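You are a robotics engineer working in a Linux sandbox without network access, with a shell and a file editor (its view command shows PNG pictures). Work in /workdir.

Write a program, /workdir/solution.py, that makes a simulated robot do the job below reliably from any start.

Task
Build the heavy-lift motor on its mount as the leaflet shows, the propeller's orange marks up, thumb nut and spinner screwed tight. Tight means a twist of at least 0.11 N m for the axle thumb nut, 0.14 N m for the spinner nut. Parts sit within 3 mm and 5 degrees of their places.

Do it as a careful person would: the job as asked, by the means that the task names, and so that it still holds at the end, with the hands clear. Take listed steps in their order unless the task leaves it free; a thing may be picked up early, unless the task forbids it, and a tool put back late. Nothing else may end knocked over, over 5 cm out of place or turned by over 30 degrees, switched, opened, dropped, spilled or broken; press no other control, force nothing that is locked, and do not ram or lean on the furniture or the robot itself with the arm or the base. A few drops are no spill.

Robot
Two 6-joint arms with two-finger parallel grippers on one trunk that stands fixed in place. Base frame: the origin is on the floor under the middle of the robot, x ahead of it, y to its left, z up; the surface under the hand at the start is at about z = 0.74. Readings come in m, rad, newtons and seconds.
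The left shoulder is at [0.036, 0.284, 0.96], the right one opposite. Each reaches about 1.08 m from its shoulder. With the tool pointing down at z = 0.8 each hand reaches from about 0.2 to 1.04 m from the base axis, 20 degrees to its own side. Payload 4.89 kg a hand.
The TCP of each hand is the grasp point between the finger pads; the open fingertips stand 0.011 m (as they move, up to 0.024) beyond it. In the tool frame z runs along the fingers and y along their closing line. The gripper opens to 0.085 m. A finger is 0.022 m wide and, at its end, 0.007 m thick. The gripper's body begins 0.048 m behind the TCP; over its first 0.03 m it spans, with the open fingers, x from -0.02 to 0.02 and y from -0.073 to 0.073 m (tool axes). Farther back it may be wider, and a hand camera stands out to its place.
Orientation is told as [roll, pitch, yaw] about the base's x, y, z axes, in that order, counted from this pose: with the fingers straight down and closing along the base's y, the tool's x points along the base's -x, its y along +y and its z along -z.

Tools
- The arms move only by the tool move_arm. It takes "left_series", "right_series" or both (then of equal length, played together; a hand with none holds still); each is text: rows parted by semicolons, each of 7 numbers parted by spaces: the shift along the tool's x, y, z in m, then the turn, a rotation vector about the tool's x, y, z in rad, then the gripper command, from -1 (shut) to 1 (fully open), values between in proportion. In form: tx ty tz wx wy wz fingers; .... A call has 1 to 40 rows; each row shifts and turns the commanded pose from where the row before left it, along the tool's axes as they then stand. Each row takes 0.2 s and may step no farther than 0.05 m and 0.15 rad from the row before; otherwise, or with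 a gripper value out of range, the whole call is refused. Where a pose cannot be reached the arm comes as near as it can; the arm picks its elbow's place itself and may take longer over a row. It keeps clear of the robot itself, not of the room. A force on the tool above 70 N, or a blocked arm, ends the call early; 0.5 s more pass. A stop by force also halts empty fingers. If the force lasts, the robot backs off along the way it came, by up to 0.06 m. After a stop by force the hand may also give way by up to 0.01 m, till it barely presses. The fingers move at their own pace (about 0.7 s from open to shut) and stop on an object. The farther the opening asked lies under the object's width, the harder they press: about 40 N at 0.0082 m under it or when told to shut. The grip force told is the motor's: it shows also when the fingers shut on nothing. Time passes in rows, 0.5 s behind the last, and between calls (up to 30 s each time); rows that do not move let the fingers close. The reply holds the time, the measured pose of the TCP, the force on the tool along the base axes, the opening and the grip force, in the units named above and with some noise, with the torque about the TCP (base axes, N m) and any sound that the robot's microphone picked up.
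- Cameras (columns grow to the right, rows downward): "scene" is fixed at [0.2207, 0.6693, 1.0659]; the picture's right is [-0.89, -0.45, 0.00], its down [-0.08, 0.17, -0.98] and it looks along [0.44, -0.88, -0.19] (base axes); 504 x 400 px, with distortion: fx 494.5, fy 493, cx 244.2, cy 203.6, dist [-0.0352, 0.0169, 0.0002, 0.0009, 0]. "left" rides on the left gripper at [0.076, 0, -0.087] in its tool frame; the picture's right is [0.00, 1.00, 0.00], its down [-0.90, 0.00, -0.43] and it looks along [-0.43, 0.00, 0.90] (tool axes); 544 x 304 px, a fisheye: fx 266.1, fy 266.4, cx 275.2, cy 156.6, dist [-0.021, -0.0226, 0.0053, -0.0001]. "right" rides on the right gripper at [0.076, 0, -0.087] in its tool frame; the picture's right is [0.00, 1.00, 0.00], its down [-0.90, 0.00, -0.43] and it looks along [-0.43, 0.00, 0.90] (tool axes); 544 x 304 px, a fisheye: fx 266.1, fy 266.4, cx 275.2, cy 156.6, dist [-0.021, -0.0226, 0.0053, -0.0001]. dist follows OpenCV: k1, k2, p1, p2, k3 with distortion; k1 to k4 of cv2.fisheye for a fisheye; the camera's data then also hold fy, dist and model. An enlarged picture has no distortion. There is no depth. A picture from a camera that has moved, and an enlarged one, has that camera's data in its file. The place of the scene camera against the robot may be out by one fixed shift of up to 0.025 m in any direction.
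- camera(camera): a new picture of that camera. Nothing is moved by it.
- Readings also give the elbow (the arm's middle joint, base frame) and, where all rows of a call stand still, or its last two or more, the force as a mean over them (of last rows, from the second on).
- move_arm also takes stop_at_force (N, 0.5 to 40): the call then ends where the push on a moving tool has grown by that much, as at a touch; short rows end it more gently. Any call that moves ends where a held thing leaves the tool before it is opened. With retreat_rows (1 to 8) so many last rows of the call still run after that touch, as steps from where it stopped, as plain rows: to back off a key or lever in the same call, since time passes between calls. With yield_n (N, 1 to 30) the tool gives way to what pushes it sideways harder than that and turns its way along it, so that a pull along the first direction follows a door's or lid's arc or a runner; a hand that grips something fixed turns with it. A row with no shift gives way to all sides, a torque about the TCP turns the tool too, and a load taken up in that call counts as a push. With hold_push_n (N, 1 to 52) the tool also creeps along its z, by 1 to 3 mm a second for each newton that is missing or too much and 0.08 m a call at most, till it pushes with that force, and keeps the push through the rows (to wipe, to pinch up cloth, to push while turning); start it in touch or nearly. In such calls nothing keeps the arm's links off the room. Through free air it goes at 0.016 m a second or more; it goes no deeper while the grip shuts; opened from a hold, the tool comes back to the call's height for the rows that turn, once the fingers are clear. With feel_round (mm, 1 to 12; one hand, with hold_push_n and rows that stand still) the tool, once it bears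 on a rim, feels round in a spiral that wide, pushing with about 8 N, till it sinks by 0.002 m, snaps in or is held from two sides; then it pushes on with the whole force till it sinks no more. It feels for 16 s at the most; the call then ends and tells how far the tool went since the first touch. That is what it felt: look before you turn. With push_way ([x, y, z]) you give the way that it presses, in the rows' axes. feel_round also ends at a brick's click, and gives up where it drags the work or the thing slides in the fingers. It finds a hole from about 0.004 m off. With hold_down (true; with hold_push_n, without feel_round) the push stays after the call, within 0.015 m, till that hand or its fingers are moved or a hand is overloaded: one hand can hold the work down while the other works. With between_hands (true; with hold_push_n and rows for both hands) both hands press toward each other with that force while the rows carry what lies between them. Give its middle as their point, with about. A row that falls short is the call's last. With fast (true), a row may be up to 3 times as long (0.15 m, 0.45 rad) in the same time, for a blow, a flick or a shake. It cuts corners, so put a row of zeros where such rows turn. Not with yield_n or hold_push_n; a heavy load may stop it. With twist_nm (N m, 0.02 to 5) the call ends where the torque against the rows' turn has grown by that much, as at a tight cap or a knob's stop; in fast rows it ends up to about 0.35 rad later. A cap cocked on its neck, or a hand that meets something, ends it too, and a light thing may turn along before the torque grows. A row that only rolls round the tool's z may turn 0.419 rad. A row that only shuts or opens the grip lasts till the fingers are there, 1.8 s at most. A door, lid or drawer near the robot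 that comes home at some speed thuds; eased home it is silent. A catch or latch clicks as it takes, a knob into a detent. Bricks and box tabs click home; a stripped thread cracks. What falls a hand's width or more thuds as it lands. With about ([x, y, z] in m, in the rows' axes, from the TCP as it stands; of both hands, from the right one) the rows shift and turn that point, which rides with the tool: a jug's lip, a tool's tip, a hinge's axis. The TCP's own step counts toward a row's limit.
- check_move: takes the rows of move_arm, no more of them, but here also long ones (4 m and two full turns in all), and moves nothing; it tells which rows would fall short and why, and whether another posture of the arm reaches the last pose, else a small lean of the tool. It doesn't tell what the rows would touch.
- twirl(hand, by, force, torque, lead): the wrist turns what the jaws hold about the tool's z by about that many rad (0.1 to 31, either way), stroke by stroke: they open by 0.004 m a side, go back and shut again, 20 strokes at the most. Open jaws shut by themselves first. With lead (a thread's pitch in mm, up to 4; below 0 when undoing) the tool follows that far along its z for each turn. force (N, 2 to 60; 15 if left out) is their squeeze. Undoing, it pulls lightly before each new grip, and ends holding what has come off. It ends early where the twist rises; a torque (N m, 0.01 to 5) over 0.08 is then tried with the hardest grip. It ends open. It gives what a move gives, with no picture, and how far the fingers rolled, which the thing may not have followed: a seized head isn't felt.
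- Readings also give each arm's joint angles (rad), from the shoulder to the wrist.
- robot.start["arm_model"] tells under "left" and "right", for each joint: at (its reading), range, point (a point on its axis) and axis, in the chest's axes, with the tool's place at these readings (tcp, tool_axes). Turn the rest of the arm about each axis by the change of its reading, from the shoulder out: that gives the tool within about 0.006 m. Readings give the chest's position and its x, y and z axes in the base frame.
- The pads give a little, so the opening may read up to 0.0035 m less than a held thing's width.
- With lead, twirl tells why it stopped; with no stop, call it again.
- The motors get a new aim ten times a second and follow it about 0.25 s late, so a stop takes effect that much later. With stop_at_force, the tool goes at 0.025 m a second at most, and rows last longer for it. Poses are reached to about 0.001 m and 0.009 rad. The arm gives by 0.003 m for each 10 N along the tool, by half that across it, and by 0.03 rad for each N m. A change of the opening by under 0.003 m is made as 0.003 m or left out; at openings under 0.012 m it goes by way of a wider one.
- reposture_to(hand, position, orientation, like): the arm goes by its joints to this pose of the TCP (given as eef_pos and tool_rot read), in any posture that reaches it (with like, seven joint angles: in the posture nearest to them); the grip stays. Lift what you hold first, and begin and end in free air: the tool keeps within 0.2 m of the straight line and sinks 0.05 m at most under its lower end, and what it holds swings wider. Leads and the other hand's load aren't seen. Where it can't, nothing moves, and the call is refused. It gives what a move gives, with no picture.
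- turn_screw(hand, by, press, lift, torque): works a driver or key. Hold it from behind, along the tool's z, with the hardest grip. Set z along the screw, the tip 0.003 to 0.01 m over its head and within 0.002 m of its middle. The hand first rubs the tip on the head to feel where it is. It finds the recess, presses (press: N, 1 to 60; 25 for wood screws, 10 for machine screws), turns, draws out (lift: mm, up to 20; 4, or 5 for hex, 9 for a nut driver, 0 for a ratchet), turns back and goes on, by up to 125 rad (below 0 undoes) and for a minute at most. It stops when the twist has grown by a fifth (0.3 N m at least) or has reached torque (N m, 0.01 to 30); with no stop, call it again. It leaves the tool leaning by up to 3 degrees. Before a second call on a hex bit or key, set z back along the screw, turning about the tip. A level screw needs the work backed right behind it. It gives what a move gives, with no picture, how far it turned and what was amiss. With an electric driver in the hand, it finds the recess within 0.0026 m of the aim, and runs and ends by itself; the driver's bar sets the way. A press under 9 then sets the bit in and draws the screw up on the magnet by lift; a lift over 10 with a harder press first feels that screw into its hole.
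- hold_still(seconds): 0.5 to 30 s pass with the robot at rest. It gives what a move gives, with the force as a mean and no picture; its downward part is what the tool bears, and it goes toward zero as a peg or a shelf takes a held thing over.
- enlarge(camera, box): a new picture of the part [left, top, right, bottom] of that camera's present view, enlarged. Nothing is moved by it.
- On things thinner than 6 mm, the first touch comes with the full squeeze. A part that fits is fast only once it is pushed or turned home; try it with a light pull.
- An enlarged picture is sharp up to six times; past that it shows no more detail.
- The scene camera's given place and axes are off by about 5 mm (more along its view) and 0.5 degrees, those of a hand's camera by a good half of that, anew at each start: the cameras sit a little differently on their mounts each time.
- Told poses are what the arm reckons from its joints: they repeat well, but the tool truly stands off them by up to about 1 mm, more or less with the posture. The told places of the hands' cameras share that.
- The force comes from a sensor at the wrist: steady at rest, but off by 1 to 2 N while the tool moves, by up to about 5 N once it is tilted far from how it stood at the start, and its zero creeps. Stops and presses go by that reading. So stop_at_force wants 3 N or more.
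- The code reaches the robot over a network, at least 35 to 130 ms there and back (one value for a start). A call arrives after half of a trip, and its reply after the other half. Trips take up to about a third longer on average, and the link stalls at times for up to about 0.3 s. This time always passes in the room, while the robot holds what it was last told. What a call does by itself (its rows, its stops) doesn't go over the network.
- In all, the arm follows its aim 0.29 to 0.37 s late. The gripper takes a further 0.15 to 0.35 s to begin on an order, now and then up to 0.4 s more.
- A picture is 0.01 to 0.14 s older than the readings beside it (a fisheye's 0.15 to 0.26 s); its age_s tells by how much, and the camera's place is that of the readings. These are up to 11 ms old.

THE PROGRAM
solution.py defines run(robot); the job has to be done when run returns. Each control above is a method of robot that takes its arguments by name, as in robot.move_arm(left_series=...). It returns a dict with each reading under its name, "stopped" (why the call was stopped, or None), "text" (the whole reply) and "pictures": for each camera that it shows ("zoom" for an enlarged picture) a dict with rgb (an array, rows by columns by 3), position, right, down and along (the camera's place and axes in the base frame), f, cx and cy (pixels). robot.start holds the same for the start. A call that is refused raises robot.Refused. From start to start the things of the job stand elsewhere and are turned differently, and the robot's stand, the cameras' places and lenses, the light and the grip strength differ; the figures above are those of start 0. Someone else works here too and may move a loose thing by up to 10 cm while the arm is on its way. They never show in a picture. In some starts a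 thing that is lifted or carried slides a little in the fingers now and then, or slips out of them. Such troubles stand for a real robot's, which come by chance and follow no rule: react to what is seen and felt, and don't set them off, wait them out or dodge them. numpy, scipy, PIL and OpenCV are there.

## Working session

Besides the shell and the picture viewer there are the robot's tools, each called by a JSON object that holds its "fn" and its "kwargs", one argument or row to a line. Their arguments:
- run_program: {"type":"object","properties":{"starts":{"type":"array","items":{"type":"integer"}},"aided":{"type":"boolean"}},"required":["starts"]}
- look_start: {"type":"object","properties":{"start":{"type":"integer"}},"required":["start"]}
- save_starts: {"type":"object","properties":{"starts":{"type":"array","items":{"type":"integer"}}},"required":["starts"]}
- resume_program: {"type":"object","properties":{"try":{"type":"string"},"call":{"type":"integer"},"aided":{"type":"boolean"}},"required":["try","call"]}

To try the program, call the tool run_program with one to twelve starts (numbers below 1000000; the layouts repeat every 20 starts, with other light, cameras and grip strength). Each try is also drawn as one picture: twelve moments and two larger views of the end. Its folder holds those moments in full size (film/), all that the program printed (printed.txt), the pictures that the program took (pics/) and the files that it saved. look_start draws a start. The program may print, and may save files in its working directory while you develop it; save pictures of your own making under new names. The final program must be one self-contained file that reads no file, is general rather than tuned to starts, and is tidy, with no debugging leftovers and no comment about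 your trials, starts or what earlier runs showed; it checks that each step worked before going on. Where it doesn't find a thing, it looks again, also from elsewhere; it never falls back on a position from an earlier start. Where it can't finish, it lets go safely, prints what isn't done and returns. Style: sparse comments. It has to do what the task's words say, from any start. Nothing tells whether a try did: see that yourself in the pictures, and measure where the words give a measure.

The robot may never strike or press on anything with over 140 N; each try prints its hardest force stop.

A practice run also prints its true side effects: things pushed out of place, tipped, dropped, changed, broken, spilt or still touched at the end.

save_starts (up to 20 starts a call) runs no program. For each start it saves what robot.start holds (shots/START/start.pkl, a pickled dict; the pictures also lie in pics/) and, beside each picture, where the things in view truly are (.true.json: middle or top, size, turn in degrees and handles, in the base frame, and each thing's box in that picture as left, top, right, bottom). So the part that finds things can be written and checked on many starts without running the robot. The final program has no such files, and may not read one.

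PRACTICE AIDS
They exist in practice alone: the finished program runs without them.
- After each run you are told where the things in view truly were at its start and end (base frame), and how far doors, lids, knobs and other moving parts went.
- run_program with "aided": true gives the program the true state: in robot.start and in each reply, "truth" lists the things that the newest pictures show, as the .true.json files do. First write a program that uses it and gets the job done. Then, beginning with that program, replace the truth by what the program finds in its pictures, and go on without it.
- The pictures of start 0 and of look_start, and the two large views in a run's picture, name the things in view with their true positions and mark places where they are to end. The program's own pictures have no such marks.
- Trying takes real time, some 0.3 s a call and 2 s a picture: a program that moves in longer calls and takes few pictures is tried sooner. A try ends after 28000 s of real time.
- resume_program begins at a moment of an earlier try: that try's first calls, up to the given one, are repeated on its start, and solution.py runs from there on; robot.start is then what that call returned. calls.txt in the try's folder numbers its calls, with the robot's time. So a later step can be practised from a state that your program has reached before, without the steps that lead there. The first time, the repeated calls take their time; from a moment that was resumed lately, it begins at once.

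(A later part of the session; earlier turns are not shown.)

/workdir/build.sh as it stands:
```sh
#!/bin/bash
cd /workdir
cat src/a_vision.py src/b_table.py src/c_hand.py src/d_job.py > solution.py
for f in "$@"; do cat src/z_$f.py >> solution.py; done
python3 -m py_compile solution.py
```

```bash
cd /workdir && cat src/b_table.py src/c_hand.py
```

```text
# ---------------------------------------------------------------- the table

PLATE = np.array([0.09, 0.12])
LEAFLET_WIDTH, LEAFLET_DEPTH, LEAFLET_HEIGHT = 0.42, 0.16, 0.265
BLADE = 0.127
AXLE_TOP = 0.105


@dataclass(eq=False)
class Find:
    kind: str
    xy: np.ndarray
    weight: float = 1.0
    yaw: float = 0.0
    base: float = 0.0  # of its foot over the table
    misses: list = field(default_factory=list)  # the hand's angles at each failed try to take it

    @property
    def foot(self):
        return np.r_[self.xy, TABLE + self.base]


def smooth(a):
    small = cv2.GaussianBlur(cv2.resize(a, None, fx=0.1, fy=0.1, interpolation=cv2.INTER_AREA), (0, 0), 4)
    return cv2.resize(small, a.shape[::-1])


def grow(mask, radius):
    return cv2.distanceTransform((~mask).astype(np.uint8), cv2.DIST_L2, 5) <= radius


def opened(mask, radius):
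    return grow(~grow(~mask, radius), radius)


def closed(mask, radius):
    return ~grow(~grow(mask, radius), radius)


def turned(points, yaw):
    return points @ rot(UP * yaw)[:2, :2].T


def on_plate(xy, mount, margin=0.0):
    return (abs(turned(xy - mount.xy, -mount.yaw)) < PLATE / 2 + margin).all(-1)


class Plan:
    """A wide picture laid flat, 1 mm a pixel, less the `hidden` solids. A mount's plate counts as table."""
    CORNER, SIZE = np.array([0.26, -0.65]), (820, 1250)

    def __init__(self, view, hidden, mount=None, height=0.006):
        self.view, self.height, picture = view, height, view.picture
        xy = self.CORNER + grid(*map(np.arange, self.SIZE)) * MM
        uv = view.project(np.c_[xy, np.full(len(xy), TABLE + height)]).astype(np.float32).reshape(*self.SIZE, 2)
        v, u = np.indices(picture["rgb"].shape[:2])
        usable = (np.hypot(u - picture["cx"], v - picture["cy"]) < 0.95 * picture["f"]).astype(np.uint8)
        for points in hidden:
            cv2.fillConvexPoly(usable, cv2.convexHull(view.project(points).round().astype(np.int32)), 0)
        self.seen = cv2.remap(cv2.erode(usable, np.ones((5, 5))), uv, None, cv2.INTER_NEAREST) > 0
        rgb = cv2.remap(np.float32(picture["rgb"] * view.gain), uv, None, cv2.INTER_LINEAR, None, cv2.BORDER_REPLICATE)
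        green = self.seen & (colour_cue(rgb, "red") < -0.04)
        table = np.dstack([smooth(rgb[..., i] * green) + 1e-3 * TABLE_COLOUR[i] for i in range(3)])
        self.rgb = rgb * TABLE_COLOUR / table * (smooth(green.astype(np.float32))[..., None] + 1e-3)
        self.red = colour_cue(self.rgb, "red")
        self.light = self.rgb.sum(2) / TABLE_COLOUR.sum()
        self.blue = self.seen & (colour_cue(self.rgb, "blue") > 0.09)
        plate = on_plate(xy, mount, 0.007).reshape(self.SIZE) if mount else False
        self.other = self.blue | self.seen & ((self.red > np.where(plate, 0.04, -0.038)) | (self.light < 0.35))
        self.bare = self.seen & ~self.other

    @classmethod
    def sample(cls, mask, xy):
        at = np.moveaxis((xy - cls.CORNER) / MM, -1, 0)
        return ndimage.map_coordinates(mask.view(np.uint8), at, order=0).astype(float)

    def is_bare(self, xy):
        return self.sample(self.bare, xy + grid(*[np.linspace(-0.016, 0.016, 9)] * 2)).mean() > 0.97

    def patches(self, mask, least, most):
        labels, _ = ndimage.label(mask)
        for i, box in enumerate(ndimage.find_objects(labels), 1):
            if least <= (labels[box] == i).sum() <= most:
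                box = tuple(slice(max(s.start - 20, 0), s.stop + 20) for s in box)
                yield box, labels[box] == i

    def free_patches(self, mask, least, most):
        """Patches that are seen nearly whole, with the table around them."""
        for box, patch in self.patches(mask, least, most):
            around = grow(patch, 16) & ~grow(patch, 9) & self.seen[box]
            if self.share_seen(box, patch) > 0.6 and not patch[[0, -1]].any() and self.bare[box][around].mean() > 0.4:
                yield box, patch

    def share_seen(self, box, patch):
        return self.seen[box][grow(patch, 3) & ~patch].mean()

    def find(self, kind, box, patch, height):
        xy = self.CORNER + (np.argwhere(patch).mean(0) + [box[0].start, box[1].start]) * MM
        eye = self.view.eye
        slope = (xy - eye[:2]) / (eye[2] - TABLE - self.height)
        weight = self.share_seen(box, patch) ** 12 / (0.1 + slope @ slope) ** 2
        return Find(kind, eye[:2] + slope * (eye[2] - TABLE - height), weight)

    @cached_property
    def finds(self):
        filled = ndimage.binary_fill_holes(self.other)
        found = [self.find("mount", *p, 0.012) for p in self.free_patches(opened(filled, 34), 7500, 20000)]

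        r, g, b = np.moveaxis(self.rgb, -1, 0)
        yellow = (g - b) / (r + g + b + 30)
        warm = self.other & (self.red > 0.025) | self.seen & (yellow > 0.15) & (self.red > -0.03)
        for box, patch in self.free_patches(ndimage.binary_fill_holes(closed(warm, 2)), 150, 3200):
            inner = patch & warm[box]
            if np.median(self.red[box][inner]) > 0.27 and patch.sum() > 600:
                found.append(self.find("spinner", box, patch, 0.017))
            elif np.median((yellow - self.red)[box][inner]) > 0.07:
                found.append(self.find("nut", box, patch, 0.016))
            elif patch.sum() > 1000:
                found.append(self.find("stator", box, patch, 0.012))
            elif np.median(yellow[box][inner]) < 0.06:
                found.append(self.find("bearing", box, patch, 0.008))

        found += [self.find("spacer", *p, 0.006) for p in self.free_patches(self.blue, 100, 800)]

        dark = closed((self.other | self.seen & (self.light < 0.55)) & ~warm, 3)
        for box, patch in self.free_patches(opened(ndimage.binary_fill_holes(dark), 16), 1400, 4500):
            if warm[box][patch].mean() < 0.1 and np.median(self.light[box][patch]) < 0.8:
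                found.append(self.find("bell", box, patch, 0.012))

        white = self.other & (self.light > 0.85) & (self.red < 0.03)
        for box, patch in self.patches(filled & self.bare, 150, 750):
            hub = self.find("propeller", box, patch, 0.004)
            ring = hub.xy + 0.017 * circle(36)[:, :2]
            hub.yaw = self.blade_yaw(white, hub.xy, 0.03) if self.sample(white, ring).mean() > 0.5 else None
            if hub.yaw is not None:
                found.append(hub)
        return found

    def blade_yaw(self, mask, hub, root):
        """The way in which blades point from a hub, judged beyond the radius `root`; None without blades."""
        span = np.arange(root, 0.115, 0.003)
        blades = grid(np.r_[-span, span], np.linspace(-0.012, 0.012, 9))
        yaws = np.radians(np.arange(-90, 90))
        at = hub + np.array([turned(blades, yaw) for yaw in yaws])
        share = self.sample(mask, at).sum(1) / np.maximum(self.sample(self.seen, at).sum(1), len(blades) / 2)
        if share.max() > max(0.5, share.mean() + 0.3):
            return yaws[ndimage.gaussian_filter1d(share, 3, mode="wrap").argmax()]
        return None

    def plate_yaw(self, axle):
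        yaws = np.radians(np.arange(-90, 90))
        inside = grid(*(np.linspace(-size / 2, size / 2, 30) for size in PLATE))
        cover = np.array([self.sample(self.other, axle + turned(inside, yaw)).mean() for yaw in yaws])
        return yaws[ndimage.gaussian_filter1d(cover, 3, mode="wrap").argmax()]


def find_leaflet(plans):
    """The middle of the leaflet's front edge, and the way in which it leans back."""
    paper = np.any([plan.other for plan in plans], 0) & ~np.any([plan.bare for plan in plans], 0)
    bare = np.any([plan.bare for plan in plans], 0)
    xs, ys = np.arange(0.5, 1.1, 0.003), np.arange(-0.7, 0.7, 0.003)
    best = Find("leaflet", None, 0.0)
    for yaw in np.radians(np.arange(-30, 31)):
        at = turned(grid(xs, ys), yaw).reshape(len(xs), -1, 2)
        edge = np.roll(Plan.sample(paper, at), -4, 0) * np.roll(Plan.sample(bare, at), 4, 0)
        score = ndimage.gaussian_filter(ndimage.uniform_filter(edge, (7, round(LEAFLET_WIDTH / 0.003))), (1, 8))
        if score.max() > best.weight:
            best = Find("leaflet", at.reshape(-1, 2)[score.argmax()], score.max(), yaw)
    return best if best.weight > 0.45 else None


def slab(xs, ys, height):
    xy = grid(*(np.linspace(*span, int(np.ptp(span) / 0.006) + 2) for span in (xs, ys)))
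    return np.c_[xy, np.full(len(xy), height)]


def column(radius, *heights):
    return np.vstack([circle(24) * radius + UP * z for z in heights])


def solids(find):
    """A thing as convex pieces, each of points on its surface."""
    if find.kind == "leaflet":
        xy = grid(np.arange(0, LEAFLET_DEPTH + 0.05, 0.01), np.linspace(-1, 1, 45) * (LEAFLET_WIDTH / 2 + 0.01))
        pieces = [np.c_[xy, LEAFLET_HEIGHT * np.minimum(xy[:, 0] / LEAFLET_DEPTH + 0.03, 1)]]
    elif find.kind == "plate":
        pieces = [slab(*np.outer(PLATE, (-0.5, 0.5)), 0.008)]
    elif find.kind == "mount":
        plug = np.vstack([slab((0.019, 0.047), (-0.012, 0.012), z) for z in (0.012, 0.03, 0.05)])
        pieces = [column(0.019, 0.008, 0.02, 0.035, 0.049), column(0.0285, 0.049, 0.053), column(0.011, 0.053, 0.069),
                  column(0.005, 0.069, 0.087, AXLE_TOP), plug]
        pieces += [column(0.0065, 0.008, 0.016) + (x, y, 0) for x, y in product((-0.033, 0.033), (-0.048, 0.048))]
    else:
        pieces = [body(find.kind)]
    return [find.foot + points @ rot(UP * find.yaw).T for points in pieces]


def body(kind):
    blades = [slab((-BLADE, BLADE), (-0.014, 0.014), z) for z in (0.001, 0.01) if kind == "propeller"]
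    return np.vstack([SHAPES[kind].points, *blades])


class Table:
    """What is known to stand on the table."""

    def __init__(self):
        self.mount, self.leaflet, self.measured = None, None, False
        self.loose, self.built = [], {}
        self.ground = np.zeros(Plan.SIZE, bool)

    def note(self, plans):
        self.ground |= np.any([plan.bare for plan in plans], 0)
        self.loose = [find for find in self.loose if not any(plan.is_bare(find.xy) for plan in plans)]
        for find in self.loose:
            find.weight = min(find.weight, 10)
        for new in sorted((find for plan in plans for find in plan.finds), key=lambda find: -find.weight):
            if new.kind == "mount" or not self.measured and on_plate(new.xy, self.mount, 0.01):
                continue
            near = [find for find in self.loose if np.linalg.norm(find.xy - new.xy) < 0.018 + SHAPES[new.kind].radius]
            old = [find for find in near if find.kind == new.kind and not find.base]
            if not old:
                self.loose.append(new)
            elif new.weight > old[0].weight:
                old[0].xy, old[0].yaw, old[0].weight = new.xy, new.yaw, new.weight

    def best(self, kind):
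        finds = [find for find in self.loose if find.kind == kind]
        return min(finds, key=lambda find: (len(find.misses), -find.weight), default=None)

    def forget(self, find):
        """Strikes out a thing, and whatever it was mistaken for."""
        self.loose = [other for other in self.loose if np.linalg.norm(other.xy - find.xy) > SHAPES[find.kind].radius]

    def top(self):
        return max([AXLE_TOP] + [find.base + SHAPES[find.kind].height for find in self.built.values()])

    def stack(self):
        return [piece for find in (self.mount, *self.built.values()) if find for piece in solids(find)]

    def obstacles(self, but=None):
        things = [find for find in self.loose
                  if not but or np.linalg.norm(find.xy - but.xy) > SHAPES[but.kind].radius]
        things += [self.leaflet, self.mount and Find("plate", self.mount.xy, yaw=self.mount.yaw)]
        return np.vstack([np.empty((0, 3)), *self.stack(), *(piece for find in things if find for piece in solids(find))])


# ---------------------------------------------------------------- hands

FULL_GAP = 0.085
SHUT = 0.0


class Trouble(Exception):
    """A step went wrong."""


def tool_axes(angles):
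    return Rotation.from_euler("xyz", angles).as_matrix() @ np.diag([-1.0, 1.0, -1.0])


def down(yaw):
    return np.array([0.0, 0.0, yaw])


def fingertip(gap):
    """How far the fingertips stand beyond the TCP at this opening."""
    return np.interp(gap / MM, [17, 23, 30, 38.5, 47, 57, 68, 85], [24, 23.9, 23.2, 22.5, 21.3, 19.5, 16.7, 10.6]) * MM


def hand_boxes(gap, pitch=0.0):
    """The hand as boxes in its own axes: from and to in x and in y, and how far forward each reaches."""
    tip, side = fingertip(gap), gap / 2
    wrist = [(-0.09, 0.09, -0.17, 0.17, -0.18)] if abs(pitch) > 0.6 else []
    return np.array([(-0.011, 0.011, side, side + 0.0135, tip),
                     (-0.011, 0.011, -side - 0.0135, -side, tip),
                     (-0.015, 0.015, -side - 0.034, side + 0.034, tip - 0.038),
                     (-0.02, 0.02, -0.075, 0.075, -0.046),
                     (-0.056, 0.038, -0.038, 0.038, -0.082),
                     (0, 0.1, -0.017, 0.017, -0.084), *wrist])


def box_corners(boxes):
    return np.array([(x, y, box[4]) for box in boxes for x in box[:2] for y in box[2:4]])


def box_gaps(points, boxes, position, angles):
    """How far each point lies beside each box, and how far ahead of it."""
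    x, y, z = ((points - position) @ tool_axes(angles)).T[..., None]
    return np.hypot(x - x.clip(boxes[:, 0], boxes[:, 1]), y - y.clip(boxes[:, 2], boxes[:, 3])), z - boxes[:, 4]


def room(points, boxes, position, angles):
    """How near the boxes come to any point, in this pose or on their way to it along the tool."""
    beside, ahead = box_gaps(points, boxes, position, angles)
    return np.hypot(beside, ahead.clip(min=0)).min(initial=1)


def lowest(points, boxes, xy, yaw):
    """The height under which a hand that points down would come near something here."""
    beside, ahead = box_gaps(points, boxes, np.r_[xy, 0], down(yaw))
    return np.max(-ahead, where=beside < 0.012, initial=TABLE + boxes[:, 4].max()) + 0.022


class Hand:
    def __init__(self, robot, side):
        self.robot, self.side, self.sign = robot, side, 1 if side == "left" else -1
        self.base = np.array(robot.start["arm_model"][side]["point"][0][:2])
        self.fix, self.gain, self.lens, self.axle, self.load = np.zeros(6), np.ones(3), None, None, None
        self.way_out = []
        self.read(robot.start)
        self.take_aim()
        self.asked_gap = self.gap

    def read(self, reply):
        self.position, self.angles, self.torque, self.gap, self.squeeze, joints = (
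            np.array(reply[f"{self.side}_{key}"], float)
            for key in ("eef_pos", "tool_rot", "torque", "finger_gap", "grip_force", "joint angles"))
        self.stopped = reply["stopped"]
        wrist = self.sign * (joints[6] - joints[0])
        self.angles[2] = wrist + wrap(self.angles[2] - wrist)
        self.axes = tool_axes(self.angles)

    def take_aim(self):
        self.aim, self.aim_angles = self.position.copy(), self.angles.copy()

    def send(self, rows, **options):
        """Plays rows of shift and turn; tells whether they ran to their end."""
        grip, self.stopped = np.clip(2 * self.asked_gap / FULL_GAP - 1, -1, 1), None
        for i in range(0, len(rows), 40):
            text = "; ".join(" ".join(f"{v:.6f}" for v in (*row, grip)) for row in rows[i:i + 40])
            self.read(self.robot.move_arm(**{f"{self.side}_series": text}, **options))
            if self.stopped:
                break
        if not self.stopped and np.linalg.norm(self.position - self.aim) > 0.015:
            self.stopped = "it fell short"
        if self.stopped and abs(self.angles - self.aim_angles).max() > 0.015:
            self.aim_angles = self.angles.copy()
        self.aim = self.position.copy()
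        self.aim_angles = self.aim_angles + 0.25 * (self.angles - self.aim_angles)
        return not self.stopped

    def rows_to(self, point, angles, step):
        shift, turn = np.asarray(point, float) - self.aim, np.asarray(angles, float) - self.aim_angles
        count = int(np.ceil(max(np.linalg.norm(shift) / step, abs(turn).sum() / 0.14) - 1e-6))
        axes = [tool_axes(self.aim_angles + turn * k / max(count, 1)) for k in range(count + 1)]
        self.aim, self.aim_angles = self.aim + shift, self.aim_angles + turn
        return [[*(shift / count) @ a, *Rotation.from_matrix(a.T @ b).as_rotvec()] for a, b in zip(axes, axes[1:])]

    def move(self, point=None, angles=None, via=(), gap=None, step=0.035, rest=1, **options):
        """Goes to a pose in straight lines, by way of the poses in `via`."""
        if gap is not None:
            self.asked_gap = gap
        goal = (self.aim if point is None else point, self.aim_angles if angles is None else angles)
        rows = [row for pose in (*via, goal) for row in self.rows_to(*pose, step)]
        return self.send(rows + [[0] * 6] * rest, **options)

    def go(self, *pose, **options):
        if not self.move(*pose, **options):
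            raise Trouble(f"the {self.side} hand was stopped: {self.stopped}")

    def settle(self, point, **options):
        """Goes to a point and takes out what the arm is left off by sideways."""
        self.go(point, **options)
        for _ in range(4):
            off = (point - self.position) * (1, 1, 0)
            if np.linalg.norm(off) < 0.6 * MM:
                break
            self.go(self.aim + 0.75 * off)

    def ceiling(self, xy):
        """The greatest height at which the hand, pointing down, reaches this place."""
        return 0.718 + np.sqrt(max(0.805 ** 2 - (np.linalg.norm(xy - self.base) - 0.1) ** 2, 0))

    def reaches(self, position, angles):
        """Whether the arm gets to a pose without folding up, or laying its forearm on the table."""
        way = tool_axes(angles)[:, 2]
        x, y, z = position - 0.242 * way - np.r_[self.base, 0]
        plane = heading(np.arctan2(y, x) + self.sign * np.arcsin(min(0.133 / np.hypot(x, y), 1)))
        out, height = np.array([plane[:2] @ (x, y), z]) - 0.1 * unit(np.array([-way[2], way @ plane]))
        return height > TABLE + 0.095 and out > 0.18 and 0.28 < np.hypot(out, height - 0.96) < 0.8

    def set_gap(self, gap):
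        self.go(gap=gap, rest=3)

    def holds(self, width):
        return self.squeeze > 4 and abs(self.gap - width) < 0.0037

    def release(self):
        self.load = None
        if self.gap < FULL_GAP - 0.003:
            self.move(gap=min(self.gap + 0.014, FULL_GAP), rest=3)

    def boxes(self, gap=0.0, pitch=0.0):
        boxes = hand_boxes(max(self.gap, gap), pitch)
        if self.load:
            low, high = self.load.points.min(0), self.load.points.max(0)
            boxes = np.vstack([boxes, (low[0], high[0], low[1], high[1], high[2])])
        return boxes

    def twirl(self, **options):
        self.read(self.robot.twirl(hand=self.side, **options))
        self.take_aim()
        self.asked_gap = self.gap

    def meets_twist(self, width, twist):
        """Tells whether the nut between the fingers bears this twist."""
        self.go(angles=down(0.3), gap=width + 0.011)
        self.set_gap(SHUT)
        return (self.holds(width) and not self.send([[0, 0, 0, 0, 0, 0.02]] * 30, twist_nm=twist)
                and "torque" in self.stopped)

    def solids(self):
        """The fingers and their links, each as points."""
        edges = [(box, grid(box[:2], np.linspace(*box[2:4], 9))) for box in hand_boxes(self.gap)[:4]]
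        return [self.position + np.array([(*xy, box[4] - back) for xy in edge for back in (0, 0.04)]) @ self.axes.T
                for box, edge in edges]

    def look(self):
        picture = self.robot.camera(camera=self.side)["pictures"][self.side]
        self.lens, self.gain = (picture, self.position, self.axes), table_gain(picture)
        return View(picture, self.fix, self.gain)

    def zoom(self, point, radius):
        """An enlarged picture of what lies within `radius` of a point."""
        picture, position, axes = self.lens
        turn = self.axes @ axes.T
        moved = {key: turn @ picture[key] for key in ("right", "down", "along")}
        view = View({**picture, **moved, "position": self.position + turn @ (picture["position"] - position)}, self.fix)
        u, v = view.project(point)[0]
        half = max(picture["f"] * radius / np.linalg.norm(point - view.eye), 40)
        rows, columns = picture["rgb"].shape[:2]
        u, v = np.clip(u, 20, columns - 20), np.clip(v, 20, rows - 20)
        box = [int(max(u - half, 0)), int(max(v - half, 0)), int(min(u + half, columns)), int(min(v + half, rows))]
        return View(self.robot.enlarge(camera=self.side, box=box)["pictures"]["zoom"], self.fix, self.gain)
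```

```bash
cd /workdir && cat src/z_dbg.py src/z_neg.py dev/brief.sh dev/brief.py; ./build.sh dbg; ls runs | tail -20
```

```text
import pickle, sys, time, traceback, os
np.set_printoptions(precision=4, suppress=True, linewidth=250)
_log = open("log.txt", "w", buffering=1)
_fits, _plans, _state = [], [], {"truth": None, "n": 0, "t": 0}
_run, _fit, _find_pose, _plan_init, _do_all = run, fit, find_pose, Plan.__init__, Job.do_all


def note(*words):
    print("#", *[str(w)[:140].replace("array", "").replace("np.float64", "") for w in words], file=_log)


def _who():
    names = [f.name for f in traceback.extract_stack()[:-2] if f.name not in ("run", "do_all", "send", "move", "go", "call", "<module>", "_run_code", "build", "persist", "travel", "hover")]
    return ">".join(names[-2:])


class Spy:
    def __init__(self, robot):
        self.robot, self.start, self.Refused = robot, robot.start, robot.Refused
        self.seen = {}

    def __getattr__(self, name):
        def call(**k):
            r = getattr(self.robot, name)(**k)
            _state["n"] += 1
            side = k.get("hand") or k.get("camera") or ("left" if "left_series" in k else "right")
            line = f"{_state['n']} {name[:5]} {side[0]} {_who()}"
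            if name not in ("camera", "enlarge", "check_move"):
                g = lambda key: r[f"{side}_{key}"]
                line += f" t{r['time']} {g('eef_pos')} {g('tool_rot')} F{g('force')} T{g('torque')[2]} gap {g('finger_gap')} {g('grip_force')}"
                if r["stopped"]:
                    line += " STOP " + r["stopped"].replace("the force on the tool changed by as much as was asked; the commanded pose now lies on the row's line, as far along as the tool got", "touch")
                extra = [l for l in r["text"].split("\n") if not l.startswith(("time", "left", "right", "chest", "stopped"))]
                if extra:
                    line += " ++ " + " | ".join(extra)
            elif r.get("truth"):
                _state["truth"] = r["truth"]
                for t in r["truth"]:
                    key = (t["name"], tuple(t["centre"]), t["tilt"])
                    if key not in self.seen and t["name"] != "leaflet":
                        self.seen[key] = 1
                        line += f" <{t['name'].split()[-1]} {t['centre']} z{t['foot_top_z']} y{t['yaw']} tilt {t['tilt']}>"
            print(line.replace(", ", ","), file=_log)
            return r
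        return call


def _keep(views, shape, out, **more):
    kind = [k for k in SHAPES if SHAPES[k] is shape][0]
    pack = lambda v: dict(picture={**v.picture, "rgb": cv2.imencode(".jpg", v.picture["rgb"], [1, 96])[1]}, eye=v.eye, axes=v.axes, gain=v.gain)
    _fits.append(dict(n=_state["n"], who=more.pop("who"), kind=kind, views=[pack(v) for v in views], truth=_state["truth"], out=(out.foot, out.axes, out.match), **more))
    return kind


def fit(views, shape, pose, freedom, reach=0):
    out = _fit(views, shape, pose, freedom, reach)
    who = _who()
    if shape is not SHAPES["mount"] and "fitted" not in who:
        kind = _keep(views, shape, out, who=who, start=(pose.foot, pose.axes), freedom=freedom, reach=reach)
        note("fit", kind, who.split(">")[-1], "moved", ((out.foot - pose.foot) / MM).round(1), "at", out.foot, "tilt %.1f match %.2f" % (np.degrees(out.tilt), out.match))
    return out


def find_pose(views, shape, spot, yaw):
    out = _find_pose(views, shape, spot, yaw)
    kind = _keep(views, shape, out, who=_who() + ">pose", spot=spot, yaw=yaw)
    note("pose", kind, "moved", ((out.place(UP * shape.height / 2) - spot) / MM).round(1)[:2], "at", out.foot, "tilt %.1f match %.2f" % (np.degrees(out.tilt), out.match))
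    return out


def _init(self, view, hidden, mount=None, height=0.006):
    _plan_init(self, view, hidden, mount, height)
    _plans.append(dict(n=_state["n"], picture=view.picture, eye=view.eye, axes=view.axes, gain=view.gain, hidden=[np.float32(h) for h in hidden], truth=_state["truth"],
                       mount=mount and (mount.xy, mount.yaw), height=height))
    if height < 0.01:
        note("finds", *[f"{f.kind[:4]}{f.xy.round(3)}" for f in self.finds])


def _all(self):
    try:
        _do_all(self)
    except Exception:
        traceback.print_exc(file=_log)
        raise


Plan.__init__, Job.do_all = _init, _all


def run(robot):
    t = time.time()
    try:
        _run(Spy(robot))
    except Exception:
        traceback.print_exc(file=_log)
        print([l.strip()[-90:] for l in traceback.format_exc().split('\n') if 'solution' in l][-2:], traceback.format_exc().split('\n')[-2])
    finally:
        pickle.dump(_fits, open("fits.pkl", "wb"))
        pickle.dump(_plans, open("plans.pkl", "wb"))
        note("real time", time.time() - t)


_build = Job.build


def _neg_build(self, step, attempt):
    if not attempt:
        self.call_up(self.working)
        note("NEG", step.name, self.is_on(step))
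    return _build(self, step, attempt)


Job.build = _neg_build
#!/bin/bash
# anomalies only
for d in /workdir/runs/$1_start*; do echo "== $(basename $d)"; python3 /workdir/dev/brief.py $d/log.txt; done
import sys,re,numpy as np
L=open(sys.argv[1]).read().split('\n');W=int(sys.argv[2]) if sys.argv[2:] else 170
num=lambda s:np.array([float(x) for x in re.findall(r'-?\d+\.?\d*(?:e-?\d+)?',s)])
n=0
for i,l in enumerate(L):
    show=False;l=re.sub(' +',' ',l)
    if l[:1].isdigit(): n=l.split()[0]
    neg='NEG' in ''.join(L[i+1:i+4])
    if l.startswith('# fit') and 'is_on' not in l:
        mv=num(re.search(r'moved \[(.*?)\]',l).group(1));m=float(l.split()[-1])
        show=(np.linalg.norm(mv)>1.1 or m<0.35) if 'has_slid' in l else (np.linalg.norm(mv)>2 or m<0.4)
    elif l.startswith('# fit'): pass
    elif l.startswith('# pose'):
        v=num(l);show=(v[-1]<0.6 or v[-2]>4 or abs(v[-3]-0.74)>0.002) and 'astray' not in L[i+1]
    elif l.startswith('# lowered'):
        v=num(l);show=abs(v[0]-(6.2 if 'nut' in l else 4.5 if 'spinner' in l else 0))>1.5
    elif l.startswith('# is_on'):
        v=num(l);show=not neg and (v[0]<0.55 or v[1]>0.05 or np.hypot(*v[3:5])>1.3 or abs(v[2])>1.3 and not 3<v[2]<7.5)
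    elif l.startswith('# astray'): show=num(l)[0]>0.45
    elif l.startswith('# NEG'): show='True' in l
    elif l.startswith('# grip'): show='True' not in l or num(l)[-1]>6
    elif l.startswith('# twist'): show='True' not in l or num(l)[-1]<(0.13 if 'nut' in l else 0.16)
    elif l.startswith('# blades'): show='None' in l or abs((num(l)[0]-num(l)[1]+np.pi/2)%np.pi-np.pi/2)>0.045
    elif l.startswith('# finds'): pass
    elif l.startswith('# TROUBLE'): show='left the tool' not in l
    elif l.startswith('# '): show=True
    elif 'STOP' in l:
        show=not(('touch' in l and ('lower' in l or 'set_down' in l)) or 'rose to the torque' in l or 'screw' in l and 'torque' in l)
        l=re.sub(r' F\[.*? gap',' gap',l).replace('the held thing left the tool; the commanded pose is now the measured one','DROP')
    elif 'Error' in l or '++' in l and 'twirl' not in l and 'stops so far' not in l: show=True
    elif re.search(r'tilt \d\d+>',l): show=True;l=' '.join(x for x in re.findall('<.*?>',l) if re.search(r'tilt \d\d+>',x))
    if show: print(' %s: '%n+l[:W])
012_start18
012_start19
013_start20
014_start20
015_start20
015_start21
015_start22
016_start23
016_start24
016_start25
016_start26
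016_start27
016_start28
016_start29
016_start30
016_start31
016_start32
017_start25
017_start28
017_start32
```

{"fn": "run_program", "kwargs": {
  "starts": [25,28,32,33,34,35,36,37],
  "aided": true
}}

```text
start 25: the program ran to its end; ended at 967 s after 394 calls; force stops 0; side effects: none; picture: runs/018_start25/film.png
truly, at the start (base frame, m): wound stator middle [0.516, -0.083, 0.747], turned -122.0 degrees; ball bearing middle [0.611, 0.001, 0.744], turned 38.0 degrees; bearing spacer middle [0.738, 0.109, 0.745], turned -87.0 degrees; ball bearing middle [0.732, -0.219, 0.744], turned -145.0 degrees; rotor bell middle [0.537, -0.216, 0.769], turned 57.0 degrees; two-blade propeller middle [0.673, -0.397, 0.744], turned 122.0 degrees; axle thumb nut middle [0.651, 0.053, 0.753], turned 30.0 degrees; spinner nut middle [0.773, -0.133, 0.758], turned -150.0 degrees
truly, at the end (base frame, m): wound stator middle [0.625, -0.08, 0.8], turned -122.0 degrees; rotor bell middle [0.625, -0.08, 0.822], turned 172.0 degrees; two-blade propeller middle [0.624, -0.08, 0.841], turned 91.0 degrees; axle thumb nut middle [0.625, -0.08, 0.851], turned 25.0 degrees; spinner nut middle [0.625, -0.08, 0.863], turned -144.0 degrees
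The motor is built.

start 28: the program ran to its end; ended at 885 s after 359 calls; force stops 0; side effects: none; picture: runs/018_start28/film.png
truly, at the start (base frame, m): wound stator middle [0.742, -0.167, 0.747], turned 34.0 degrees; ball bearing middle [0.643, 0.218, 0.744], turned -18.0 degrees; bearing spacer middle [0.851, 0.186, 0.745], turned -5.0 degrees; ball bearing middle [0.833, -0.086, 0.744], turned -92.0 degrees; rotor bell middle [0.62, -0.108, 0.769], turned 170.0 degrees; two-blade propeller middle [0.739, -0.401, 0.744], turned 179.0 degrees; axle thumb nut middle [0.879, 0.104, 0.753], turned -169.0 degrees; spinner nut middle [0.63, -0.198, 0.758], turned 71.0 degrees
truly, at the end (base frame, m): wound stator middle [0.725, -0.03, 0.8], turned 107.0 degrees; rotor bell middle [0.725, -0.03, 0.822], turned 170.0 degrees; two-blade propeller middle [0.725, -0.029, 0.841], turned 90.0 degrees; axle thumb nut middle [0.725, -0.03, 0.851], turned -179.0 degrees; spinner nut middle [0.725, -0.03, 0.864], turned 173.0 degrees
The motor is built.

start 32: the program ran to its end; ended at 735 s after 299 calls; force stops 0; side effects: none; picture: runs/018_start32/film.png
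truly, at the start (base frame, m): wound stator middle [0.627, -0.236, 0.747], turned -90.0 degrees; ball bearing middle [0.579, 0.101, 0.744], turned -32.0 degrees; bearing spacer middle [0.682, 0.014, 0.745], turned 14.0 degrees; ball bearing middle [0.666, 0.185, 0.744], turned 92.0 degrees; rotor bell middle [0.689, 0.085, 0.769], turned -170.0 degrees; two-blade propeller middle [0.636, -0.404, 0.744], turned -29.0 degrees; axle thumb nut middle [0.754, 0.071, 0.753], turned 100.0 degrees; spinner nut middle [0.739, -0.268, 0.758], turned 82.0 degrees; leaflet middle [0.921, -0.059, 0.873], turned -92.0 degrees
truly, at the end (base frame, m): wound stator middle [0.625, -0.08, 0.8], turned -90.0 degrees; rotor bell middle [0.625, -0.08, 0.822], turned -170.0 degrees; two-blade propeller middle [0.625, -0.08, 0.841], turned -89.0 degrees; axle thumb nut middle [0.625, -0.08, 0.851], turned 91.0 degrees; spinner nut middle [0.625, -0.08, 0.864], turned 85.0 degrees
The motor is built.

start 33: the program ran to its end; ended at 740 s after 295 calls; force stops 0; side effects: none; picture: runs/018_start33/film.png
truly, at the start (base frame, m): wound stator middle [0.543, -0.021, 0.747], turned 35.0 degrees; ball bearing middle [0.706, 0.087, 0.744], turned -160.0 degrees; bearing spacer middle [0.473, 0.031, 0.745], turned 3.0 degrees; ball bearing middle [0.632, 0.103, 0.744], turned 33.0 degrees; rotor bell middle [0.46, -0.199, 0.769], turned -101.0 degrees; two-blade propeller middle [0.657, -0.252, 0.744], turned -147.0 degrees; axle thumb nut middle [0.668, 0.164, 0.753], turned -170.0 degrees; spinner nut middle [0.784, -0.435, 0.758], turned -63.0 degrees
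truly, at the end (base frame, m): wound stator middle [0.625, -0.129, 0.8], turned 35.0 degrees; rotor bell middle [0.625, -0.13, 0.822], turned -101.0 degrees; two-blade propeller middle [0.626, -0.13, 0.841], turned -90.0 degrees; axle thumb nut middle [0.625, -0.13, 0.851], turned 179.0 degrees; spinner nut middle [0.625, -0.13, 0.864], turned -59.0 degrees
The motor is built.

start 34: the program ran to its end; ended at 740 s after 284 calls; force stops 0; side effects: none; picture: runs/018_start34/film.png
truly, at the start (base frame, m): wound stator middle [0.659, -0.176, 0.747], turned -89.0 degrees; ball bearing middle [0.602, -0.005, 0.744], turned -127.0 degrees; bearing spacer middle [0.7, -0.005, 0.745], turned 85.0 degrees; ball bearing middle [0.659, 0.184, 0.744], turned -23.0 degrees; rotor bell middle [0.508, -0.257, 0.769], turned 14.0 degrees; two-blade propeller middle [0.678, -0.457, 0.744], turned 129.0 degrees; axle thumb nut middle [0.764, -0.038, 0.753], turned 66.0 degrees; spinner nut middle [0.753, -0.245, 0.758], turned -87.0 degrees
truly, at the end (base frame, m): wound stator middle [0.675, -0.08, 0.8], turned -169.0 degrees; ball bearing middle [0.675, -0.08, 0.83], turned -118.0 degrees; bearing spacer middle [0.675, -0.08, 0.821], turned 175.0 degrees; ball bearing middle [0.675, -0.08, 0.812], turned -22.0 degrees; rotor bell middle [0.675, -0.08, 0.822], turned 13.0 degrees; two-blade propeller middle [0.675, -0.08, 0.841], turned 90.0 degrees; axle thumb nut middle [0.675, -0.08, 0.851], turned 53.0 degrees; spinner nut middle [0.675, -0.08, 0.864], turned -85.0 degrees
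The motor is built.

start 35: the program ran to its end; ended at 746 s after 289 calls; force stops 0; side effects: none; picture: runs/018_start35/film.png
truly, at the start (base frame, m): wound stator middle [0.499, 0.179, 0.747], turned 178.0 degrees; ball bearing middle [0.59, 0.284, 0.744], turned 83.0 degrees; bearing spacer middle [0.663, 0.157, 0.745], turned 70.0 degrees; ball bearing middle [0.512, 0.079, 0.744], turned -41.0 degrees; rotor bell middle [0.659, -0.141, 0.769], turned 29.0 degrees; two-blade propeller middle [0.731, 0.131, 0.744], turned -86.0 degrees; axle thumb nut middle [0.577, 0.16, 0.753], turned 108.0 degrees; spinner nut middle [0.536, -0.035, 0.758], turned 152.0 degrees
truly, at the end (base frame, m): wound stator middle [0.625, 0.07, 0.8], turned 178.0 degrees; rotor bell middle [0.625, 0.07, 0.822], turned 29.0 degrees; two-blade propeller middle [0.625, 0.07, 0.841], turned -90.0 degrees; axle thumb nut middle [0.625, 0.07, 0.851], turned 160.0 degrees; spinner nut middle [0.625, 0.07, 0.863], turned 152.0 degrees
The motor is built.

start 36: the program ran to its end; ended at 771 s after 303 calls; force stops 0; side effects: none; picture: runs/018_start36/film.png
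truly, at the start (base frame, m): wound stator middle [0.6, 0.28, 0.747], turned 156.0 degrees; ball bearing middle [0.746, 0.092, 0.744], turned -133.0 degrees; bearing spacer middle [0.736, 0.169, 0.745], turned -5.0 degrees; ball bearing middle [0.841, -0.144, 0.744], turned -108.0 degrees; rotor bell middle [0.654, -0.263, 0.769], turned -167.0 degrees; two-blade propeller middle [0.731, -0.079, 0.744], turned -98.0 degrees; axle thumb nut middle [0.776, 0.27, 0.753], turned 9.0 degrees; spinner nut middle [0.548, 0.02, 0.758], turned 5.0 degrees
truly, at the end (base frame, m): wound stator middle [0.675, 0.02, 0.8], turned 156.0 degrees; rotor bell middle [0.675, 0.02, 0.822], turned -167.0 degrees; two-blade propeller middle [0.675, 0.02, 0.841], turned -91.0 degrees; spinner nut middle [0.675, 0.02, 0.864], turned 11.0 degrees
The motor is built.

start 37: the program ran to its end; ended at 811 s after 315 calls; force stops 0; side effects: none; picture: runs/018_start37/film.png
truly, at the start (base frame, m): wound stator middle [0.828, -0.186, 0.747], turned 20.0 degrees; ball bearing middle [0.822, 0.198, 0.744], turned -56.0 degrees; bearing spacer middle [0.711, 0.055, 0.745], turned 45.0 degrees; ball bearing middle [0.571, -0.064, 0.744], turned -49.0 degrees; rotor bell middle [0.745, -0.283, 0.769], turned 85.0 degrees; two-blade propeller middle [0.723, -0.466, 0.744], turned 163.0 degrees; axle thumb nut middle [0.667, 0.07, 0.753], turned 36.0 degrees; spinner nut middle [0.697, -0.172, 0.758], turned -145.0 degrees
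truly, at the end (base frame, m): wound stator middle [0.725, -0.08, 0.8], turned 20.0 degrees; rotor bell middle [0.724, -0.08, 0.822], turned 59.0 degrees; two-blade propeller middle [0.724, -0.08, 0.841], turned 91.0 degrees; axle thumb nut middle [0.725, -0.08, 0.851], turned 22.0 degrees; spinner nut middle [0.724, -0.08, 0.863], turned 108.0 degrees
The motor is built.
```

```bash
cd /workdir && dev/brief.sh 018
```

```text
== 018_start25
 83: 83 move_ r _all>lower t144.6 [0.731,-0.2201,0.8417] [0.004,0.0,0.0] gap 0.0205 0.0 STOP stopped in row 5 (right hand): DROP
 86: <bearing [0.71,-0.173,0.744] z[0.74,0.748] y-141.0 tilt 180>
 91: # is_on lower bearing match 0.41 tilt 0.042 over -8.8 [-0.0641 -0.0028]
 105: 105 move_ r _all>lower t183.2 [0.7079,-0.1734,0.8917] [0.002,0.002,-0.003] gap 0.0216 0.0 STOP stopped in row 1 (right hand): DROP ++ heard: thud
 113: # is_on lower bearing match 0.42 tilt 0.046 over -8.3 [-0.0659 -0.1028]
 130: # fit bearing has_slid moved [-1.7 0.4 -0.8] at [ 0.6236 -0.0809 0.8672] tilt 0.5 match 1.00
 130: # TROUBLE the lower bearing has slid in the fingers
 141: # is_on lower bearing match 0.36 tilt 0.036 over -8.9 [ 0.1579 -0.0622]
 231: # fit bell has_slid moved [-3.1 -0.9 -1.5] at [ 0.6213 -0.081 0.8655] tilt 0.0 match 0.46
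 231: # TROUBLE the rotor bell has slid in the fingers
 242: # is_on rotor bell match 0.40 tilt 0.028 over -4.2 [ 0.2288 -0.0554]
 291: # is_on thumb nut match 0.86 tilt 0.051 over 5.6 [1.4362 0.2405]
 305: # is_on thumb nut match 0.82 tilt 0.068 over -0.6 [1.9942 0.0631]
 321: # fit propeller has_slid moved [ 1.6 -0.7 0.4] at [ 0.6247 -0.0816 0.8842] tilt 0.3 match 0.79
 346: # fit spinner has_slid moved [-0.2 1.5 -0.1] at [ 0.6239 -0.0803 0.8856] tilt 0.0 match 0.37
 356: # blades 1.4660765716752369 1.5707963267948966
 384: # blades 1.5184364492350666 1.5707963267948966
 394: # real time 854.8076992034912
== 018_start28
 61: # fit stator has_slid moved [-1.6 -0.4 -0.8] at [ 0.7239 -0.0287 0.8656] tilt 0.3 match 0.85
 61: # TROUBLE the stator has slid in the fingers
 63: 63 move_ r clear>set_down t109.7 [0.5331,-0.0375,0.89] [-0.007,0.0,1.522] gap 0.0444 0.0 STOP stopped in row 13 (right hand): DROP ++ heard: thud
 71: # is_on stator match 0.23 tilt 0.019 over -8.4 [ 4.2211 -0.0133]
 110: # fit bearing has_slid moved [-1.1 -0.2 -0.5] at [ 0.7236 -0.031 0.8663] tilt 0.6 match 1.00
 261: # fit spinner grasp moved [2.5 2.9 0. ] at [ 0.632 -0.1937 0.74 ] tilt 0.0 match 0.00
 269: # grip spinner (([ 0.7048, -0.1973, 0.74 ]), (0.0)) (([ 0. , 0. , -1.7453]), (0.0), np.True_, (6.1))
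 275: # fit spinner grasp moved [-2.5 0.8 0. ] at [ 0.702 -0.1967 0.74 ] tilt 0.0 match 0.30
 276: 276 move_ r _all>lower t621.6 [0.704,-0.1972,0.9106] [0.005,0.002,-1.749] gap 0.0312 0.0 STOP stopped in row 8 (right hand): DROP
 279: <nut [0.62,-0.183,0.757] z[0.732,0.782] y79.0 tilt 124>
 284: # is_on spinner match 0.02 tilt 0.009 over 10.8 [-1.4743 4.6592]
 290: # pose spinner moved [ 5.4 -0.5] at [ 0.6045 -0.1795 0.7677] tilt 123.2 match 0.75
 290: # grip spinner (([ 0.6045, -0.1795, 0.7677]), (2.15)) (([ 0. , -0.5 , 2.9566]), (1.1), False, (29.5))
 359: # real time 681.2147350311279
== 018_start32
 158: # lowered rotor bell 5.7
 178: # fit nut has_slid moved [-1.2 0.1 -0.6] at [ 0.6234 -0.0791 0.8719] tilt 0.5 match 0.78
 180: # lowered thumb nut 8.4
 199: # is_on thumb nut match 0.83 tilt 0.061 over -0.4 [1.8335 0.0266]
 233: # fit spinner grasp moved [0. 0. 0.] at [ 0.7392 -0.2681 0.74 ] tilt 0.0 match 0.00
 250: # fit spinner has_slid moved [-0.6 -1.4 -0.3] at [ 0.6254 -0.0791 0.8841] tilt 0.1 match 0.50
 260: # blades 1.4660765716752369 1.5707963267948966
 288: # blades 1.4660765716752369 1.5707963267948966
 299: # real time 588.7995121479034
== 018_start33
 76: # pose bearing moved [1.5 0.8] at [0.633 0.1027 0.7391] tilt 4.1 match 1.00
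 78: # fit bearing grasp moved [0. 0. 0.] at [0.6327 0.1028 0.74 ] tilt 0.0 match 0.00
 295: # real time 629.3871681690216
== 018_start34
 103: # grip spacer (([ 0.6998, -0.0049, 0.74 ]), (0.0)) (([ 0. , 0. , -1.5708]), (0.0), np.True_, (8.5))
 245: # fit spinner has_slid moved [0.2 1.2 0.1] at [ 0.6752 -0.0793 0.8858] tilt 0.6 match 0.38
 284: # real time 618.7305285930634
== 018_start35
 289: # real time 627.5015823841095
== 018_start36
 210: # is_on thumb nut match 0.83 tilt 0.045 over 0.1 [ 1.4756 -0.0322]
 303: # real time 579.5206105709076
== 018_start37
 136: # lowered upper bearing -2.6
 203: # is_on thumb nut match 0.67 tilt 0.051 over 0.3 [ 1.3764 -0.0629]
 231: # blades 1.5533430342749532 -0.29534650683653396
 266: # blades -0.2617993877991494 1.5707963267948966
 305: # blades 1.1693705988362009 1.5707963267948966
 315: # real time 744.8011906147003
```

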